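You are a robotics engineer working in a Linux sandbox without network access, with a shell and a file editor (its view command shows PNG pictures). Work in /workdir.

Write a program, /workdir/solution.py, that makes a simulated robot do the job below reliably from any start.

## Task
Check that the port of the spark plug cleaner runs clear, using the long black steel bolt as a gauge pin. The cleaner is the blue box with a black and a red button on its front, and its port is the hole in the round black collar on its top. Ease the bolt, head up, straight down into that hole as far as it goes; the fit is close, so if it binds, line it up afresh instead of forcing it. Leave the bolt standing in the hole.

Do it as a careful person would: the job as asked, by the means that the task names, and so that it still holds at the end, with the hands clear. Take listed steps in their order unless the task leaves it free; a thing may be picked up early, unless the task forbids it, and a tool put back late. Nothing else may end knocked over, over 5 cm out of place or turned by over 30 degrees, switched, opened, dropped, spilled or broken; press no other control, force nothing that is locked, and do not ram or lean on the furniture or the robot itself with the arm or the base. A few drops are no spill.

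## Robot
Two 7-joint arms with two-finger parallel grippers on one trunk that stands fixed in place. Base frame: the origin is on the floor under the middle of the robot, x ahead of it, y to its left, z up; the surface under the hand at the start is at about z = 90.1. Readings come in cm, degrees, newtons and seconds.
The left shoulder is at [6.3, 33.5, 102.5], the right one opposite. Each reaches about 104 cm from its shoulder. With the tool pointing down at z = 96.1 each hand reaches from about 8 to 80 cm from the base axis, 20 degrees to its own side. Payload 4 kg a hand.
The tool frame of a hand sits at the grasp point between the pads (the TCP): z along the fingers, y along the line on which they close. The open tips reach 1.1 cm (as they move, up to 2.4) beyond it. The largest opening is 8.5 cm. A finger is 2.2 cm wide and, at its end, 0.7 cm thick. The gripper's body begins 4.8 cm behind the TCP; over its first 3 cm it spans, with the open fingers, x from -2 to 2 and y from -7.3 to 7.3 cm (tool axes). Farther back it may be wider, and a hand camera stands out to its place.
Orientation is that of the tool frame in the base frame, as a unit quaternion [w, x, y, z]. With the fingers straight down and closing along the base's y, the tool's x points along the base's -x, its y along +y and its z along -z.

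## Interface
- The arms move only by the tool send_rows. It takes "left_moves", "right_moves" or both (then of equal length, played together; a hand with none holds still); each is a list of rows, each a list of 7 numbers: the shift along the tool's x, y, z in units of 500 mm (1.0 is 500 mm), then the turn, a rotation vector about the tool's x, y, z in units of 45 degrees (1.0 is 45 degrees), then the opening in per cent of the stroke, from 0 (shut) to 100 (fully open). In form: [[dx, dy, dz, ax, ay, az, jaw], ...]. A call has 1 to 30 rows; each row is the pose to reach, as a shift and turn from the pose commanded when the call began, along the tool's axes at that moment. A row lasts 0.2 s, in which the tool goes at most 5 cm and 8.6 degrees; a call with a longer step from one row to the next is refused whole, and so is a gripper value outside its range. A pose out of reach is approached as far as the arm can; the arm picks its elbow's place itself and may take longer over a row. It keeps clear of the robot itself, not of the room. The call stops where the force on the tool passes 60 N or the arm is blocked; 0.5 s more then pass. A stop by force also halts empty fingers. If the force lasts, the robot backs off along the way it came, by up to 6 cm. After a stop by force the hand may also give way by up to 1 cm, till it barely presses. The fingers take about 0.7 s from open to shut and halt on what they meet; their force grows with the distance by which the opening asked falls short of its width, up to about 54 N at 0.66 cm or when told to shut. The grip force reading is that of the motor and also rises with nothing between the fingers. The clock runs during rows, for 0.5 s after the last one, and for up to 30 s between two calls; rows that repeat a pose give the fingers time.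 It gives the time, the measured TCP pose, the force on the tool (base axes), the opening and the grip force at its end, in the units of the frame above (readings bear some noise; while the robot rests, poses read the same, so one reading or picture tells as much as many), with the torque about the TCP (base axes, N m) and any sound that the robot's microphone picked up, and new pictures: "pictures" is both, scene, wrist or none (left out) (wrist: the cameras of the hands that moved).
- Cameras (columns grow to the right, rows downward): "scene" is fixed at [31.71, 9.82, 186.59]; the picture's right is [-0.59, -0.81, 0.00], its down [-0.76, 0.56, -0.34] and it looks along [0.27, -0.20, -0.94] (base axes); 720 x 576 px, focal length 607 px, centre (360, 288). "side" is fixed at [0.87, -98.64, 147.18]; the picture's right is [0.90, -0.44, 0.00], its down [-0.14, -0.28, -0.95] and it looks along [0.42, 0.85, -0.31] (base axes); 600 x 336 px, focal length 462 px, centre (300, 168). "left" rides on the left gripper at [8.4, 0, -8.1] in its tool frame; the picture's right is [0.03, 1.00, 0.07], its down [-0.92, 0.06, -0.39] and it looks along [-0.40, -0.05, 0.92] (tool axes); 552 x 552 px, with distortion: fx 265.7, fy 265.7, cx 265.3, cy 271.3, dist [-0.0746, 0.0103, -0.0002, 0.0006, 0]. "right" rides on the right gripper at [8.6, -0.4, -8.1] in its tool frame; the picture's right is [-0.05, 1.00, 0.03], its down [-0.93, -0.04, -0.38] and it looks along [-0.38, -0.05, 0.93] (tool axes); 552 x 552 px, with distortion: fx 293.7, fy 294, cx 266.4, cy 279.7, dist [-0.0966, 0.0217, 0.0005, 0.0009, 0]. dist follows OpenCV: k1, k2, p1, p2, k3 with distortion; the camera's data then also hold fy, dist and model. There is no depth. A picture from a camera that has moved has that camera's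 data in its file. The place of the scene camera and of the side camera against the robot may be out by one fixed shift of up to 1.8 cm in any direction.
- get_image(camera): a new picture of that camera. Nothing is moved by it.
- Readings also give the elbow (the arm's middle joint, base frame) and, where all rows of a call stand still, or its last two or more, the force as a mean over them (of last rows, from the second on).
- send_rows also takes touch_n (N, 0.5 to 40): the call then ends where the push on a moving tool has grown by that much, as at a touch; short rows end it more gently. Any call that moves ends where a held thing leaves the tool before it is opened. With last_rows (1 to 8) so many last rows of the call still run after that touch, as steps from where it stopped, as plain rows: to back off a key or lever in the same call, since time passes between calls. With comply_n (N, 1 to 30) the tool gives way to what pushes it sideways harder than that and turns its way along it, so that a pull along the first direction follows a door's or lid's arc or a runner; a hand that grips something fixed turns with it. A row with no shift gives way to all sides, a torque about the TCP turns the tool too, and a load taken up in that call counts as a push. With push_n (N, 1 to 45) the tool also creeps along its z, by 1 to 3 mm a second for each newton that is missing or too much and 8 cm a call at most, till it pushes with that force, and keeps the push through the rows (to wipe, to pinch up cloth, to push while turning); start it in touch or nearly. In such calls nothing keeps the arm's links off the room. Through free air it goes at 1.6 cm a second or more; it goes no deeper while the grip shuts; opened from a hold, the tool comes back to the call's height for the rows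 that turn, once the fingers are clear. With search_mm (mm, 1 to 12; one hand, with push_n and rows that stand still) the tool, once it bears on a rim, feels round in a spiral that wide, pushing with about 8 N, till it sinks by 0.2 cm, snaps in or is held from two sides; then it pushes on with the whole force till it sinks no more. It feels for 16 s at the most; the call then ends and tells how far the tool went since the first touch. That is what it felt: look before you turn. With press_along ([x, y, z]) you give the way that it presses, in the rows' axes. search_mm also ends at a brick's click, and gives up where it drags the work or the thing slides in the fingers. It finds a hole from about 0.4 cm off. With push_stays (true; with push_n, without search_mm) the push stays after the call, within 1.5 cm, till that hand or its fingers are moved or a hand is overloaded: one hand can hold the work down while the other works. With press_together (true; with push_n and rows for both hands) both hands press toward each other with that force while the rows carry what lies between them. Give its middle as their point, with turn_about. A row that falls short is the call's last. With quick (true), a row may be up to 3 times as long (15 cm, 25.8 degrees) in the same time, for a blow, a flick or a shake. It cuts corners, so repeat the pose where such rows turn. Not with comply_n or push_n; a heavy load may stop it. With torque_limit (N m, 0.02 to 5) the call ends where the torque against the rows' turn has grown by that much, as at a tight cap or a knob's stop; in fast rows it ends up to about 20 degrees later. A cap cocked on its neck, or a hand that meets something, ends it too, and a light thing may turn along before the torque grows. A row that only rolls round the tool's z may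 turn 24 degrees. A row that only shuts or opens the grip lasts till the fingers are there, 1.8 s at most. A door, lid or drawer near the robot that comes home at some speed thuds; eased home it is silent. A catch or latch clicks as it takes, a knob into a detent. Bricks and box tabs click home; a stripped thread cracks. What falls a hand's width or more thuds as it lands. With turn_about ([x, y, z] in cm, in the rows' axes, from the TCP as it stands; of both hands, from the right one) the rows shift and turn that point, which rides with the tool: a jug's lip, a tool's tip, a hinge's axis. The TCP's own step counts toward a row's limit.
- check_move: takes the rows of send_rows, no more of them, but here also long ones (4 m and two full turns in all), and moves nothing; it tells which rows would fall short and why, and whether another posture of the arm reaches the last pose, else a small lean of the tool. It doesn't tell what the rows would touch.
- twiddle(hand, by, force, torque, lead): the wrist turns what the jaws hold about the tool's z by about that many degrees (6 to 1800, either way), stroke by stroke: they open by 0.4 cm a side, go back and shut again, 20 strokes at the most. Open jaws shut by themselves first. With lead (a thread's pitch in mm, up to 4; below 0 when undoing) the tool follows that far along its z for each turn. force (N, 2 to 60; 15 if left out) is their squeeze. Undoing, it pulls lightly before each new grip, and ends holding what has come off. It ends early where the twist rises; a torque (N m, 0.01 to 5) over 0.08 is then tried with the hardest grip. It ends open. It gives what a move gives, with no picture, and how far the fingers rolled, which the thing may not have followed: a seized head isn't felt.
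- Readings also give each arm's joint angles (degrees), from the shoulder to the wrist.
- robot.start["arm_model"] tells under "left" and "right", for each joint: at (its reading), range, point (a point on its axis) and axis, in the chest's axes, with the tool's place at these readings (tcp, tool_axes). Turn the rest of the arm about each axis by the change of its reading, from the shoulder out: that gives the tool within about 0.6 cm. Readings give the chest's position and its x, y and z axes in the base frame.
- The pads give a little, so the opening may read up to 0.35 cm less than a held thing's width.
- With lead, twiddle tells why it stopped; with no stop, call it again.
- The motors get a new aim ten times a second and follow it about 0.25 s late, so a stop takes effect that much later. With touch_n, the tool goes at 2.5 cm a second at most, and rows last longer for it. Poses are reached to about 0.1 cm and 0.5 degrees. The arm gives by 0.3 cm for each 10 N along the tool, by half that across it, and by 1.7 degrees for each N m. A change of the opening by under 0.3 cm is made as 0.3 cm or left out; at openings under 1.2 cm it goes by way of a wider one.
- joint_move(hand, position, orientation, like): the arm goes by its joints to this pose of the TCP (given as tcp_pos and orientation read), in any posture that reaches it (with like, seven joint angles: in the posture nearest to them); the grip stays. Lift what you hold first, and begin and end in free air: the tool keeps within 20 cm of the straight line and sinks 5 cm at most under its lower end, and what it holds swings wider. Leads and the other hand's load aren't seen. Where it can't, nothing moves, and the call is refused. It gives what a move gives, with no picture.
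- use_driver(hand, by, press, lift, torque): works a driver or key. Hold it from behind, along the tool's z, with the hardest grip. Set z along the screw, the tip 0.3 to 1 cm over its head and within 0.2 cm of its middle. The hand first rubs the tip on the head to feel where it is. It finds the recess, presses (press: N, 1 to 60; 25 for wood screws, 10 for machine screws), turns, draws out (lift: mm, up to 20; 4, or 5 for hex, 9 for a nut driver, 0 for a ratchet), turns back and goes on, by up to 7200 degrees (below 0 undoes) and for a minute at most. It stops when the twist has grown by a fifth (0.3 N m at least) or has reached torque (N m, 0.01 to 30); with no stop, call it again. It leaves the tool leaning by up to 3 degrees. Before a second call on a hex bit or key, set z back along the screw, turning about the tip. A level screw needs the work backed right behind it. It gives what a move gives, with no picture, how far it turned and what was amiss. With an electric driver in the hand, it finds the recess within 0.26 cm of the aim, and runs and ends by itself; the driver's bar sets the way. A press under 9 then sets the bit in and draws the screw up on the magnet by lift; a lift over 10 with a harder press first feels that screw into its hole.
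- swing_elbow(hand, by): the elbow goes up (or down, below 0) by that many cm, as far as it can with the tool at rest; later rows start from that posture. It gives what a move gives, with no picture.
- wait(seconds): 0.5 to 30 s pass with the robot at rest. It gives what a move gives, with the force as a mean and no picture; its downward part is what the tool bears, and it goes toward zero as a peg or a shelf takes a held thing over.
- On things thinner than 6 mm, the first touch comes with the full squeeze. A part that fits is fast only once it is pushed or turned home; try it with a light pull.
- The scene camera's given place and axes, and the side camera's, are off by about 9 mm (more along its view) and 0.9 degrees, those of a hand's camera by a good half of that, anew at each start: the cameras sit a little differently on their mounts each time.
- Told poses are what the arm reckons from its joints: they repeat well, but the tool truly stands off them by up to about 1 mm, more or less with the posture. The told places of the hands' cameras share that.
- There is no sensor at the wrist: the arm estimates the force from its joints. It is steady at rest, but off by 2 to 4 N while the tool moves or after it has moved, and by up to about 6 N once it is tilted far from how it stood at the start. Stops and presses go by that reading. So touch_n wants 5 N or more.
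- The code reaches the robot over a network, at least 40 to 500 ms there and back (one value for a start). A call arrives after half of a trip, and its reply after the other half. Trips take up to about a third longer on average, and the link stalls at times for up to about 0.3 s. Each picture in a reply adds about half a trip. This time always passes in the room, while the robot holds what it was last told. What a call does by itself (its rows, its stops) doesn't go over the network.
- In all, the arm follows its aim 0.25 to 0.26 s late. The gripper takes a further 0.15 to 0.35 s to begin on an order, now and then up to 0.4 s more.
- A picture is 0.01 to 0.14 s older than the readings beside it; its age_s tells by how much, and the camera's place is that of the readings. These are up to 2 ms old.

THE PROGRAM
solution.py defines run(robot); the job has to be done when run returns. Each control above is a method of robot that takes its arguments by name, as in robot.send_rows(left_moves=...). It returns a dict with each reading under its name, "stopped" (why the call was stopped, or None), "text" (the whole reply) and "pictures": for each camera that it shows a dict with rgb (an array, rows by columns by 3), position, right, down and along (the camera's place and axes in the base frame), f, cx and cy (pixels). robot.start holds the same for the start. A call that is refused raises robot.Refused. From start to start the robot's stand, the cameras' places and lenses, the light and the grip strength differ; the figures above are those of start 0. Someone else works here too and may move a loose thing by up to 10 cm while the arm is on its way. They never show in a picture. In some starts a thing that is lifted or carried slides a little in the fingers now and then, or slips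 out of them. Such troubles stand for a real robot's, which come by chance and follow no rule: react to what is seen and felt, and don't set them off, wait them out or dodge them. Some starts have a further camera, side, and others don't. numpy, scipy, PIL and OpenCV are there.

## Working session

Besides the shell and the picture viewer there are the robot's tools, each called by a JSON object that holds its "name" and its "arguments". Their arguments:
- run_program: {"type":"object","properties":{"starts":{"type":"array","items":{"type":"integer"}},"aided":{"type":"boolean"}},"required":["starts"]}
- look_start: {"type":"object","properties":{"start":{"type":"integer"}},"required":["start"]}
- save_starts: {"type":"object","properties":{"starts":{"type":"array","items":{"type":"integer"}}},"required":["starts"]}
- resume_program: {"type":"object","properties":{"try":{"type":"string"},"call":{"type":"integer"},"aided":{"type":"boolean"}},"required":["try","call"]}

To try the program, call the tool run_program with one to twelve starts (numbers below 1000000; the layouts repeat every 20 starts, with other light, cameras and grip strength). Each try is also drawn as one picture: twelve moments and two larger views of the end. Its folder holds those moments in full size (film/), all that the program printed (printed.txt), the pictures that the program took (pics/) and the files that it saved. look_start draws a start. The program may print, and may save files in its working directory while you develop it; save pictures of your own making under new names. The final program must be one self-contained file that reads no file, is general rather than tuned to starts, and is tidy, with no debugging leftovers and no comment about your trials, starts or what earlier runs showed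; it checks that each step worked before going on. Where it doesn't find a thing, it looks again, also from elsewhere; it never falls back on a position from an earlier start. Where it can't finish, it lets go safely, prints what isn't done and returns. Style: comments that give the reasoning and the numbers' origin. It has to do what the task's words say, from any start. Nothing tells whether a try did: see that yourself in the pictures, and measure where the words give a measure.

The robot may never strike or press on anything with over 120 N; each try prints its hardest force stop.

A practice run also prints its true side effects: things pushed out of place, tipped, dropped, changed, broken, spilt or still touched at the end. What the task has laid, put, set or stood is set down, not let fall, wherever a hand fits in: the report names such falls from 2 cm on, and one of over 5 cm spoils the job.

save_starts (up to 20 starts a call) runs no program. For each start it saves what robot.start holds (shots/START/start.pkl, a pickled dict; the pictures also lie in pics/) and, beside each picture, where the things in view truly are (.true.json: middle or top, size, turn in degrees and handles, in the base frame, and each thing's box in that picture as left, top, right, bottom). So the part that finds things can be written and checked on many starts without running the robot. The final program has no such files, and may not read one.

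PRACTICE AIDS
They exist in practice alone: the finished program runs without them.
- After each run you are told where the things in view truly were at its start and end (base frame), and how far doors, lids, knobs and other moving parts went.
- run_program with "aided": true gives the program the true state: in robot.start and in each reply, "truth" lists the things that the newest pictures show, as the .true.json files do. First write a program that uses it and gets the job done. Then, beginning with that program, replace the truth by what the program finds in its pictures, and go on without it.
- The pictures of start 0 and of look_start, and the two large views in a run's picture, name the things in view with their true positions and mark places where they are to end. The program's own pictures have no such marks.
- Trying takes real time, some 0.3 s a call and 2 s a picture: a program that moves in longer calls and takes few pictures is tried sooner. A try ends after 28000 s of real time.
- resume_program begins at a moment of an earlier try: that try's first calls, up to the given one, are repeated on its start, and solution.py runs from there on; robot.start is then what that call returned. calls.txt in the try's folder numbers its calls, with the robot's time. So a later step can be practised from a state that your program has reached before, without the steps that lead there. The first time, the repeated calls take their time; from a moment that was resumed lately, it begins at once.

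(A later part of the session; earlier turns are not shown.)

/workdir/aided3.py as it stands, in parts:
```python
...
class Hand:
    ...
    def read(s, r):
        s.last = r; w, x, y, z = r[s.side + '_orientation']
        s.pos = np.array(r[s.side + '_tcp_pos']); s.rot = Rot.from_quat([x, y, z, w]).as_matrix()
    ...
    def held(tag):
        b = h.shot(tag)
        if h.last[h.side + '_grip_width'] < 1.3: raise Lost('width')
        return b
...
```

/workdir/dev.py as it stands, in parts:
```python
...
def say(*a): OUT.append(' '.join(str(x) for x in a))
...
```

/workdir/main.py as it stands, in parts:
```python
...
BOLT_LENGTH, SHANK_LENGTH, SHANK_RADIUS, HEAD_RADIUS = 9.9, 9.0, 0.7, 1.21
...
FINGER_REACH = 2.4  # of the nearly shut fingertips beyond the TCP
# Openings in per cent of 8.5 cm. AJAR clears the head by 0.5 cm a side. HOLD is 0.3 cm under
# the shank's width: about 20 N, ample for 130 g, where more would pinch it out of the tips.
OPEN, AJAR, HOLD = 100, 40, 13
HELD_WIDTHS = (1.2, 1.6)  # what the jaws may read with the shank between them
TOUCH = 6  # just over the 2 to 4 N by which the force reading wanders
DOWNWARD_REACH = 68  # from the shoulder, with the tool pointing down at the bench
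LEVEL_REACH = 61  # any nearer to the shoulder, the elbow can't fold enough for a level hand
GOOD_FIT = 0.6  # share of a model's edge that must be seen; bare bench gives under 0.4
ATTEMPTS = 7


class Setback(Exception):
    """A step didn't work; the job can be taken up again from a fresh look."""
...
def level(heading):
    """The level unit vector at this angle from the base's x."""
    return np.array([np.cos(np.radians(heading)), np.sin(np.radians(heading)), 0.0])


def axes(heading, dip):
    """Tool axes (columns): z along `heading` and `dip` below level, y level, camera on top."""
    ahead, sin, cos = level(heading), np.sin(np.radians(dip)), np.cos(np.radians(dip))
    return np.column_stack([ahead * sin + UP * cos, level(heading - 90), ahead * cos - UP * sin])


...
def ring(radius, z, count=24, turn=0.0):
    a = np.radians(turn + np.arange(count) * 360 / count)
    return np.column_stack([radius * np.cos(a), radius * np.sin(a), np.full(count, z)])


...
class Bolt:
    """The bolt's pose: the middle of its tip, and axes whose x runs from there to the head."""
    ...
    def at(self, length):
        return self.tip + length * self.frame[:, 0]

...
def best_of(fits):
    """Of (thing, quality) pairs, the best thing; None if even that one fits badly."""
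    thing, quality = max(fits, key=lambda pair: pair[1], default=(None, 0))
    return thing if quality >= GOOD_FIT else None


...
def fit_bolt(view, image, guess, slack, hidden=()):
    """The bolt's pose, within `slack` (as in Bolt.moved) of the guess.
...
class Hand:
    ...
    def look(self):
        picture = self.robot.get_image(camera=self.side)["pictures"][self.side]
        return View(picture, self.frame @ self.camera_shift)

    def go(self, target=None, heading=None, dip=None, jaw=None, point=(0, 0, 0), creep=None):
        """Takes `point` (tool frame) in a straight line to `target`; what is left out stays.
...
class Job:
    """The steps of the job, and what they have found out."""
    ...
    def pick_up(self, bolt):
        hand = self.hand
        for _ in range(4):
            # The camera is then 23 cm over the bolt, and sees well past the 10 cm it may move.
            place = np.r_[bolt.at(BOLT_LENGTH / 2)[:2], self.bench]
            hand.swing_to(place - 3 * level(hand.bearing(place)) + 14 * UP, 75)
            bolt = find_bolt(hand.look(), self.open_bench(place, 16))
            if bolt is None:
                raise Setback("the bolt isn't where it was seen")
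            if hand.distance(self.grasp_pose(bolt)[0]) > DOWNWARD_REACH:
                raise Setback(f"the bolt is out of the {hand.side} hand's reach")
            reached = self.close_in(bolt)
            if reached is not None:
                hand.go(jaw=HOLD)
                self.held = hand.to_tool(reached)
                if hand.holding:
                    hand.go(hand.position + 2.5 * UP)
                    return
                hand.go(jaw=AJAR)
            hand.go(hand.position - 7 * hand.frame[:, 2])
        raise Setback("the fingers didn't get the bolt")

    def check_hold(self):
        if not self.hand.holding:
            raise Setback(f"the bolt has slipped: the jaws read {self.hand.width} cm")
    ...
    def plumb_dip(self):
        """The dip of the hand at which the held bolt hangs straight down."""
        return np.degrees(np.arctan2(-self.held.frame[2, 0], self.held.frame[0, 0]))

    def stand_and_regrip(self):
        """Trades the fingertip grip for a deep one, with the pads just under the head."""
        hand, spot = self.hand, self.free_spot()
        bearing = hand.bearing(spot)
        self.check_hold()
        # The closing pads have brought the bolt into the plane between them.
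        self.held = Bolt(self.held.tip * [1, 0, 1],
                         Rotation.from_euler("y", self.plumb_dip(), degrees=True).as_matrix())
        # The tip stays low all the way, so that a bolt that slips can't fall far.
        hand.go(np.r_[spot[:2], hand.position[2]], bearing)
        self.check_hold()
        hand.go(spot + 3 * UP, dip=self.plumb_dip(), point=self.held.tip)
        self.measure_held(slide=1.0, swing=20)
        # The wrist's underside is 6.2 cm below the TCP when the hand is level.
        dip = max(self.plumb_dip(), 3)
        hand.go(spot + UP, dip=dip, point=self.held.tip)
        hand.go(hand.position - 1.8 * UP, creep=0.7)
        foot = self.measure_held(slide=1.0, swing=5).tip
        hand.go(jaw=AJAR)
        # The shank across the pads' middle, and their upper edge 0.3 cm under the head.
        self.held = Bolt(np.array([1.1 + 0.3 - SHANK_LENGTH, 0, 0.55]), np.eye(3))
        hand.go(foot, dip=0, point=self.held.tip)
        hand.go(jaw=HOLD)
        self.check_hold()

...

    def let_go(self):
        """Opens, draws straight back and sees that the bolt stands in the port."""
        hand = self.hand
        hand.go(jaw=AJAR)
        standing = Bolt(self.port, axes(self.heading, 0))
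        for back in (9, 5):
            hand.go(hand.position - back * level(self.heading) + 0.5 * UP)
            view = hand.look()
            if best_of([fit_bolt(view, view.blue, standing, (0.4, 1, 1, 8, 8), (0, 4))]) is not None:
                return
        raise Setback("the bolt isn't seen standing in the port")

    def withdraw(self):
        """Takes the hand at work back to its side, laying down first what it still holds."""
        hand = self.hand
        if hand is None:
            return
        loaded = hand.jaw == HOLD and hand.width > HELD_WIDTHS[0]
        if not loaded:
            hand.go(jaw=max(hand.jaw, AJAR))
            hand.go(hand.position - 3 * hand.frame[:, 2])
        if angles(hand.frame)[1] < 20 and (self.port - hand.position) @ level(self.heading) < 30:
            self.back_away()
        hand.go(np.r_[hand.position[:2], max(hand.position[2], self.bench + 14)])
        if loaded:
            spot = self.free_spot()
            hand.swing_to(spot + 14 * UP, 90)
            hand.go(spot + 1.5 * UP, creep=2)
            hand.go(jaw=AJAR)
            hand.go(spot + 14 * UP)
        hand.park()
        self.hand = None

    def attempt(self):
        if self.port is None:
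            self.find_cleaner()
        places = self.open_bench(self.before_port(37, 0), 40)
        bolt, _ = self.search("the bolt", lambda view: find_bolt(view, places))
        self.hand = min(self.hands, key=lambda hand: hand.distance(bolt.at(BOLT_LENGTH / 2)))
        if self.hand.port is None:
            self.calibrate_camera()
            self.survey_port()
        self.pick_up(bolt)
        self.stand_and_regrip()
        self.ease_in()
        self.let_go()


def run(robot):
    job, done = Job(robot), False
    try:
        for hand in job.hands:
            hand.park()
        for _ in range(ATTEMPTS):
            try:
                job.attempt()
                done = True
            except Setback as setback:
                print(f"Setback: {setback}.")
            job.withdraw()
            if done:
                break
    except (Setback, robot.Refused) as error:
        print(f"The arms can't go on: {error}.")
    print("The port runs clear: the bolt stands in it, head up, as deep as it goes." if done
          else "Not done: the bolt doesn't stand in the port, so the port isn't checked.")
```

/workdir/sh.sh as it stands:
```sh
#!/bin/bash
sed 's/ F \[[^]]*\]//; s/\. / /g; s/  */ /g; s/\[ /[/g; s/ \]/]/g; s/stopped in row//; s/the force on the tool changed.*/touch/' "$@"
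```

```bash
cd /workdir && cp main.py main_v9.py && python3 - <<'EOF'
s=open('main.py').read()
def rep(a,b):
    global s
    assert s.count(a)==1,(s.count(a),a)
    s=s.replace(a,b)
rep('''# Openings in per cent of 8.5 cm. AJAR clears the head by 0.5 cm a side. HOLD is 0.3 cm under
# the shank's width: about 20 N, ample for 130 g, where more would pinch it out of the tips.
OPEN, AJAR, HOLD = 100, 40, 13
HELD_WIDTHS = (1.2, 1.6)  # what the jaws may read with the shank between them
''','''# The bolt's tip in the tool frame, with the shank across the middle of the pads and their upper
# edge (1.1 cm over the TCP) 0.3 cm under the head.
DEEP_GRIP = np.array([1.1 + 0.3 - SHANK_LENGTH, 0, 0.55])
# Openings in per cent of 8.5 cm. WIDE stays short of the grit jar, 6 cm beside the port. AJAR
# clears the head by 0.5 cm a side, LOOSE the shank by 0.2. HOLD is 0.3 cm under the shank's
# width, which gives some 20 N: ample for 130 g.
OPEN, WIDE, AJAR, LOOSE, HOLD = 100, 65, 40, 21, 12
HELD_WIDTHS = (1.15, 1.6)  # what the jaws may read with the shank between them; empty, 1.0
''')
rep('''GOOD_FIT = 0.6  # share of a model's edge that must be seen; bare bench gives under 0.4
ATTEMPTS = 7
''','''GOOD_FIT = 0.65  # share of a model's edge that must be seen; stray edges match up to 0.6
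ATTEMPTS = 10
''')
rep('''    def stand_and_regrip(self):
''','''    def release(self, foot, opening):
        """Lets go of the bolt that stands at `foot`, without giving it a push."""
        hand = self.hand
        hand.go(jaw=LOOSE)
        # A pad that bore the head would carry it aside, so the pads first sink 0.7 cm under it.
        hand.go(np.r_[hand.position[:2], min(hand.position[2], foot[2] - DEEP_GRIP[0] - 0.4)])
        hand.go(jaw=opening)

    def stand_and_regrip(self):
''')
rep('''        # The wrist's underside is 6.2 cm below the TCP when the hand is level.
        dip = max(self.plumb_dip(), 3)
''','''        # The level wrist's underside is 6.2 cm below the TCP and has to clear the bench by 0.6;
        # six degrees of dip lift it by a centimetre.
        dip = max(self.plumb_dip(), 6 * (6.2 + 0.6 + self.held.tip[0]), 0)
''')
rep('''        hand.go(jaw=AJAR)
        # The shank across the pads' middle, and their upper edge 0.3 cm under the head.
        self.held = Bolt(np.array([1.1 + 0.3 - SHANK_LENGTH, 0, 0.55]), np.eye(3))
        hand.go(foot, dip=0, point=self.held.tip)
        hand.go(jaw=HOLD)
''','''        self.release(foot, AJAR)
        hand.go(foot, dip=0, point=DEEP_GRIP)
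        hand.go(jaw=HOLD)
        self.held = Bolt(DEEP_GRIP, np.eye(3))
''')
a=s.index('    def let_go(self):'); b=s.index('    def withdraw(self):')
s=s[:a]+'''    def see_in_port(self):
        """The bolt, if it is seen in the port: upright, or else tipped as far as the play lets it."""
        view = self.hand.look()

        def fit_leaning(lean):
            frame = Rotation.from_rotvec(lean, degrees=True).as_matrix() @ axes(self.heading, 0)
            return fit_bolt(view, view.blue, Bolt(self.port, frame), (0.3, 0.7, 0.7, 4, 4), (0, 4))

        return (best_of([fit_leaning(np.zeros(3))])
                or best_of([fit_leaning(lean) for lean in ring(18, 0, 16)]))

    def leave_standing(self):
        """Lets go, rights the bolt if it tips over in the hole, and draws straight back."""
        hand, ahead = self.hand, level(self.heading)
        self.release(self.port, WIDE)
        middle = hand.position
        for _ in range(3):
            bolt = self.see_in_port()
            # On its flat tip the bolt stands by itself up to 5 degrees: 0.8 cm at the head.
            if bolt is None or np.linalg.norm((bolt.at(SHANK_LENGTH) - self.port)[:2]) < 0.8:
                break
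            # The closing pads right it sideways; fore and aft, the hand has to fetch it.
            hand.go(middle + (bolt.at(-DEEP_GRIP[0]) - self.port) @ ahead * ahead)
            hand.go(jaw=HOLD)
            hand.go(middle)
            self.release(self.port, WIDE)
        for back in (9, 5):
            hand.go(hand.position - back * ahead)
            if self.see_in_port() is not None:
                return
        raise Setback("the bolt isn't seen standing in the port")

'''+s[b:]
rep('self.let_go()','self.leave_standing()')
rep('''            except Setback as setback:
''','''            except (Setback, robot.Refused) as setback:
''')
open('main.py','w').write(s)
EOF
cat > exp1.py <<'EOF'

def _run(robot):
    job = Job(robot); hand = job.hand = job.hands[0]; hand.jaw = HOLD
    hand.camera_shift = np.array([0.39, 0.81, -0.52]); job.port = hand.port = np.array([87.62, 1.86, 99.21]); job.heading = 4.9; job.bench = 90.21
    job.leave_standing()
EOF
cat main.py dev.py exp1.py > solution.py
```

```text
(no output)
```

{"name": "resume_program", "arguments": {"try": "009_start115", "call": 112, "aided": true}}

```text
start 115: the program ran to its end; ended at 210 s after 7 calls; force stops 0; side effects: none; picture: runs/012_start115/film.png
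truly, at the start (base frame, cm): long M14 bolt middle [50.8, -3.1, 91.4], turned -85.0 degrees; plug port top [87.5, 1.9, 99.5], turned -85.0 degrees; 68 mm wheel bearing middle [59.2, 22.5, 91.5], turned -68.0 degrees; tail lamp bulb middle [68.2, -9.6, 92.9], turned -139.0 degrees; 68 mm wheel bearing middle [57.3, 39.1, 91.5], turned -33.0 degrees; shop sponge middle [32.3, 50.6, 92.2]
truly, at the end (base frame, cm): long M14 bolt middle [87.6, 1.8, 104.4], turned -153.0 degrees; plug port top [87.5, 1.9, 99.5], turned -85.0 degrees; spark lead's boot middle [81.6, -5.5, 100.3], turned 5.0 degrees; spark button middle [76.7, -1.0, 96.0], slid to -0.0 (shut 0.0, open 0.4); blast button middle [76.2, 5.5, 96.0], slid to -0.0 (shut 0.0, open 0.4); spark lead middle [91.8, -6.2, 102.6]; spark plug middle [71.3, 4.7, 91.4], turned -84.0 degrees; spark plug middle [71.1, 8.4, 91.4], turned -86.0 degrees; tail lamp bulb middle [68.2, -9.6, 92.9], turned -139.0 degrees; spark plug middle [71.7, 11.9, 91.4], turned -100.0 degrees; plug shield middle [92.7, 2.3, 120.6], turned to 100.0 degrees (shut 0.0, open 100.0); tail lamp bulb middle [77.7, -15.1, 92.9], turned -48.0 degrees; spark plug middle [71.8, 16.2, 91.4], turned -117.0 degrees; bearing packer feed lever middle [79.2, 22.1, 122.5], turned to -0.0 degrees (shut 0.0, open 70.0); tail lamp bulb middle [77.0, -22.3, 92.9], turned -53.0 degrees; bulb tester middle [91.2, -19.9, 94.7], turned -85.0 degrees
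truly, parts that move: plug shield turns from 0 (shut) to 100 (open) degrees: 100 at the start, 100 to 100 on the way, 100 at the end; spark button slides from 0 (shut) to 4 (open) mm: -0 at the start, -0 to -0 on the way, -0 at the end; blast button slides from 0 (shut) to 4 (open) mm: -0 at the start, -0 to -0 on the way, -0 at the end; bearing packer feed lever turns from 0 (shut) to 70 (open) degrees: -0 at the start, -0 to -0 on the way, -0 at the end; bearing packer quill slides from 0 (shut) to 75 (open) mm: -0 at the start, -0 to -0 on the way, -0 at the end
```

```bash
cd /workdir && ./sh.sh runs/012_start115/out.txt | cut -c1-200; tail -3 runs/010_start115/calls.txt
```

```text
 go release l 204.7 [86.98 1.78 107.32] [4.9 -0.4] w 1.8 0.0 [50 60 33 70 -65 -35 27] 
 go release l 205.5 [86.97 1.79 106.47] [5 -0.4] w 1.8 0.1 [50 60 33 70 -65 -36 26] 
 go release l 206.9 [86.97 1.78 106.46] [5.1 -0.4] w 5.48 0.0 [50 60 33 70 -65 -36 26] 
FIT see_in_port 0 [0.98] mid [87.72 1.78 104.46] ang [4.9 0.1] tool [-2.01 0.07 0.73] err [0.12 -0.02 0.06] tilt 180
 go leave_standing l 209.4 [78.05 0.96 106.46] [4.9 -0.4] w 5.52 0.0 [58 54 32 88 -62 -44 20] 
FIT see_in_port 1 [0.97] mid [88.14 1.87 104.3] ang [4.9 -1.3] tool [-2.23 -0.04 10.12] err [0.54 0.07 -0.1] tilt 180
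END long M14 bolt [87.6, 1.8, 104.4] 180
END plug port [87.5, 1.9, 99.5] None
136 213.7 s send_rows
137 213.8 s get_image
138 213.9 s get_image
```

```bash
cd /workdir && cat > exp1.py <<'EOF'

def _run(robot):
    job = Job(robot); hand = job.hand = job.hands[0]; hand.jaw = AJAR
    hand.camera_shift = np.array([0.39, 0.81, -0.52]); job.port = hand.port = np.array([87.62, 1.86, 99.21]); job.heading = 4.9; job.bench = 90.21
    mid = np.array([86.97, 1.78, 106.46]); rel = job.release
    def skip(*a): job.release = rel
    hand.go(jaw=WIDE); hand.go(mid)
    job.release = skip; job.leave_standing()
    for push in (level(4.9), level(94.9), level(-130)):
        say('PUSH', push)
        hand.go(mid); hand.go(jaw=HOLD); hand.go(mid + 1.8 * push); hand.go(jaw=WIDE); hand.go(mid)
        job.release = skip; job.leave_standing()
EOF
cat main.py dev.py exp1.py > solution.py
```

```text
(no output)
```

{"name": "resume_program", "arguments": {"try": "010_start115", "call": 138, "aided": true}}

```text
start 115: the program ran to its end; ended at 288 s after 44 calls; force stops 0; side effects: none; picture: runs/013_start115/film.png
truly, at the start (base frame, cm): long M14 bolt middle [50.8, -3.1, 91.4], turned -85.0 degrees; plug port top [87.5, 1.9, 99.5], turned -85.0 degrees; 68 mm wheel bearing middle [59.2, 22.5, 91.5], turned -68.0 degrees; tail lamp bulb middle [68.2, -9.6, 92.9], turned -139.0 degrees; 68 mm wheel bearing middle [57.3, 39.1, 91.5], turned -33.0 degrees; shop sponge middle [32.3, 50.6, 92.2]
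truly, at the end (base frame, cm): long M14 bolt middle [87.5, 1.8, 104.4], turned -150.0 degrees; plug port top [87.5, 1.9, 99.5], turned -85.0 degrees; spark lead's boot middle [81.6, -5.5, 100.3], turned 5.0 degrees; spark button middle [76.7, -1.0, 96.0], slid to -0.0 (shut 0.0, open 0.4); blast button middle [76.2, 5.5, 96.0], slid to -0.0 (shut 0.0, open 0.4); spark lead middle [91.8, -6.2, 102.6]; spark plug middle [71.3, 4.7, 91.4], turned -84.0 degrees; spark plug middle [71.1, 8.4, 91.4], turned -86.0 degrees; tail lamp bulb middle [68.2, -9.6, 92.9], turned -139.0 degrees; tail lamp bulb middle [77.7, -15.1, 92.9], turned -48.0 degrees; spark plug middle [71.7, 11.9, 91.4], turned -100.0 degrees; plug shield middle [92.7, 2.3, 120.6], turned to 100.0 degrees (shut 0.0, open 100.0); spark plug middle [71.8, 16.2, 91.4], turned -117.0 degrees; tail lamp bulb middle [77.0, -22.3, 92.9], turned -53.0 degrees; bulb tester middle [91.2, -19.9, 94.7], turned -85.0 degrees; bearing packer feed lever middle [79.2, 22.1, 122.5], turned to -0.0 degrees (shut 0.0, open 70.0)
truly, parts that move: plug shield turns from 0 (shut) to 100 (open) degrees: 100 at the start, 100 to 100 on the way, 100 at the end; spark button slides from 0 (shut) to 4 (open) mm: -0 at the start, -0 to -0 on the way, -0 at the end; blast button slides from 0 (shut) to 4 (open) mm: -0 at the start, -0 to -0 on the way, -0 at the end; bearing packer feed lever turns from 0 (shut) to 70 (open) degrees: -0 at the start, -0 to -0 on the way, -0 at the end; bearing packer quill slides from 0 (shut) to 75 (open) mm: -0 at the start, -0 to -0 on the way, -0 at the end
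```

```bash
cd /workdir && sed 's/\[ *[-0-9]* *[-0-9]* *[-0-9]* *[-0-9]* *[-0-9]* *[-0-9]* *[-0-9]*\] $//; s/  */ /g' runs/013_start115/out.txt | grep -v "go release" | cut -c1-260
```

```text
 go _run l 215.2 [ 82.82 1.38 107.52] [ 5. -0.4] w 5.52 0.2 F [2.2, -0.2, -4.4] 
 go _run l 216.1 [ 86.97 1.78 106.53] [ 5. -0.4] w 5.52 0.2 F [0.7, -1.0, -3.2] 
FIT see_in_port 0 [0.08] mid [ 87.5 1.16 104.15] ang [ 5. -1.3] tool [-2.38 0.66 0.46] err [ 1.5 -0.54 -0.15] tilt 158
FIT see_in_port 0 [0.19, 0.17, 0.05, 0.05, 0.01, 0.01, 0.08, 0.07, 0.17, 0.16, 0.24, 0.22, 0.85, 0.83, 0.17, 0.18] mid [ 85.85 1.92 104.29] ang [ 6.1 -19.6] tool [-2.23 -0.24 -1.12] err [-0.15 0.22 -0.01] tilt 158
 go leave_standing l 229.6 [ 84.33 1.61 106.46] [ 5. -0.4] w 5.52 0.0 F [-0.4, -0.7, -4.0] 
 go leave_standing l 231.0 [ 84.33 1.57 106.54] [ 4.9 -0.6] w 1.36 25.5 F [0.0, -1.3, -2.7] 
 go leave_standing l 232.4 [ 86.91 1.73 106.4 ] [5. 0.] w 1.32 16.8 F [0.4, -1.0, -5.6] 
FIT see_in_port 1 [0.97] mid [ 87.72 1.76 104.46] ang [4.9 0.3] tool [-1.9 0.04 0.81] err [ 0.12 -0.04 0.06] tilt 180
 go leave_standing l 238.5 [ 77.97 1.09 106.33] [5. 0.] w 5.56 0.1 F [0.0, -0.6, -3.3] 
FIT see_in_port 2 [1.0] mid [ 88. 1.85 104.43] ang [ 4.9 -0.6] tool [-1.9 0.12 10.05]
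PUSH [1. 0.09 0. ]
 go _run l 240.8 [ 86.97 1.72 106.53] [5. 0.] w 5.56 0.0 F [0.9, -2.5, -4.0] 
 go _run l 242.9 [ 86.97 1.7 106.57] [ 5.1 -0.1] w 1.32 15.7 F [1.5, -3.3, -2.2] 
 go _run l 243.7 [ 88.71 1.99 106.38] [5.2 0.1] w 1.24 14.1 F [-2.2, -1.3, -1.1] 
 go _run l 245.5 [ 88.82 1.93 106.37] [ 5.1 -0.4] w 5.52 0.2 F [0.7, -2.0, -3.2] 
 go _run l 246.5 [ 86.94 1.84 106.47] [ 5.1 -0.4] w 5.48 0.1 F [0.4, -0.4, -3.0] 
FIT see_in_port 3 [0.41] mid [ 88.92 1.99 104.4 ] ang [4.9 1.7] tool [-2.09 0.03 1.97] err [ 0.22 -0.01 0.1 ] tilt 161
FIT see_in_port 3 [0.2, 0.23, 0.12, 0.62, 0.87, 0.88, 0.15, 0.11, 0.19, 0.18, 0.18, 0.18, 0.1, 0.05, 0.17, 0.22] mid [ 89.01 2. 104.22] ang [ 4. 16.8] tool [-2.26 0.03 2.06] err [ 0.31 -0. -0.08] tilt 161
 go leave_standing l 260.0 [ 89.07 1.96 106.45] [ 5. -0.4] w 5.48 0.0 F [0.6, -1.1, -3.2] 
 go leave_standing l 261.9 [ 89.07 1.99 106.47] [ 5.2 -0.4] w 1.24 17.2 F [0.4, -0.9, -3.2] 
 go leave_standing l 262.7 [ 87.18 1.89 106.77] [ 5.1 -1.3] w 1.24 17.7 F [6.0, -0.9, 0.4] 
FIT see_in_port 4 [0.96] mid [ 87.33 1.85 104.49] ang [4.9 0.2] tool [-1.71 0. 0.4 ] err [0.13 0.05 0.09] tilt 180
 go leave_standing l 268.9 [ 77.94 1.14 106.15] [ 5. -0.2] w 5.52 0.2 F [1.3, -1.2, -2.4] 
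FIT see_in_port 5 [0.97] mid [ 87.7 1.97 104.39] ang [ 4.9 -1.1] tool [-1.8 0.03 9.78] err [ 0.5 0.17 -0.01] tilt 180
PUSH [-0.09 1. 0. ]
 go _run l 270.5 [ 86.93 1.69 106.46] [ 5.2 -0.2] w 5.52 0.1 F [0.3, -0.5, -4.8] 
 go _run l 272.1 [ 87. 1.75 106.54] [ 5.2 -0.4] w 1.24 19.2 F [-0.2, -0.4, -2.5] 
 go _run l 272.8 [ 86.81 2.24 106.52] [ 4.2 -0.9] w 1.32 21.1 F [7.5, -12.9, -1.2] 
 go _run l 275.1 [ 86.82 2.23 106.53] [ 4. -0.8] w 5.56 0.1 F [0.7, -1.7, -3.8] 
 go _run l 275.8 [ 86.97 3.05 106.27] [ 5.1 -0.2] w 5.6 0.1 F [0.1, -1.8, -3.6] 
FIT see_in_port 6 [0.98] mid [ 87.3 2.1 104.5] ang [ 4.9 -1.2] tool [-1.77 0.97 0.24] err [-0.2 0.2 0.1] tilt 179
 go leave_standing l 278.4 [ 78.04 2.34 106.37] [ 5.1 -0.2] w 5.6 0.1 F [1.1, -0.7, -3.1] 
FIT see_in_port 7 [0.98] mid [ 87.87 2.05 104.29] ang [ 4.9 -1. ] tool [-2.12 1.16 9.75] err [ 0.47 0.05 -0.11] tilt 180
PUSH [-0.64 -0.77 0. ]
 go _run l 279.9 [ 86.95 1.65 106.44] [ 5.3 -0.2] w 5.6 0.1 F [0.2, -2.1, -3.5] 
 go _run l 281.3 [ 86.94 1.71 106.4 ] [ 5.1 -0.2] w 1.28 22.8 F [0.6, -1.5, -3.4] 
 go _run l 282.1 [ 86.49 1.56 106.41] [ 5.9 -1.2] w 1.28 24.0 F [11.2, 4.2, -2.8] 
 go _run l 284.4 [ 86.46 1.54 106.44] [ 5.8 -1.2] w 5.52 0.1 F [1.3, -2.9, -2.7] 
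 go _run l 285.2 [ 86.32 0.69 106.48] [ 5. -0.2] w 5.52 0.1 F [1.2, -2.0, -1.8] 
FIT see_in_port 8 [0.97] mid [ 87.24 1.74 104.5 ] ang [ 4.9 -2.3] tool [-1.99 -0.97 1. ] err [-0.26 -0.06 0.1 ] tilt 179
 go leave_standing l 287.3 [ 77.34 -0.03 106.53] [ 4.9 -0.2] w 5.52 0.1 F [1.4, -0.1, -2.3] 
FIT see_in_port 9 [0.98] mid [ 87.98 1.88 104.36] ang [ 4.9 -1.2] tool [-2.21 -1. 10.75] err [ 0.68 0.18 -0.04] tilt 179
END long M14 bolt [87.5, 1.8, 104.4] 179
END plug port [87.5, 1.9, 99.5] None
```

```bash
cd /workdir && cat main.py dev.py > solution.py && cat > sm.sh <<'EOF'
#!/bin/bash
for d in runs/$1_start*; do echo "== $d"; grep -E "^(PRINT S|PRINT N|PRINT The (arms|bolt)|END|Trace)" $d/out.txt | cut -c1-110 | tr '\n' '|'; echo; grep "FIT see_in_port" $d/out.txt | head -1 | cut -c1-200; done
EOF
chmod +x sm.sh
```

```text
(no output)
```

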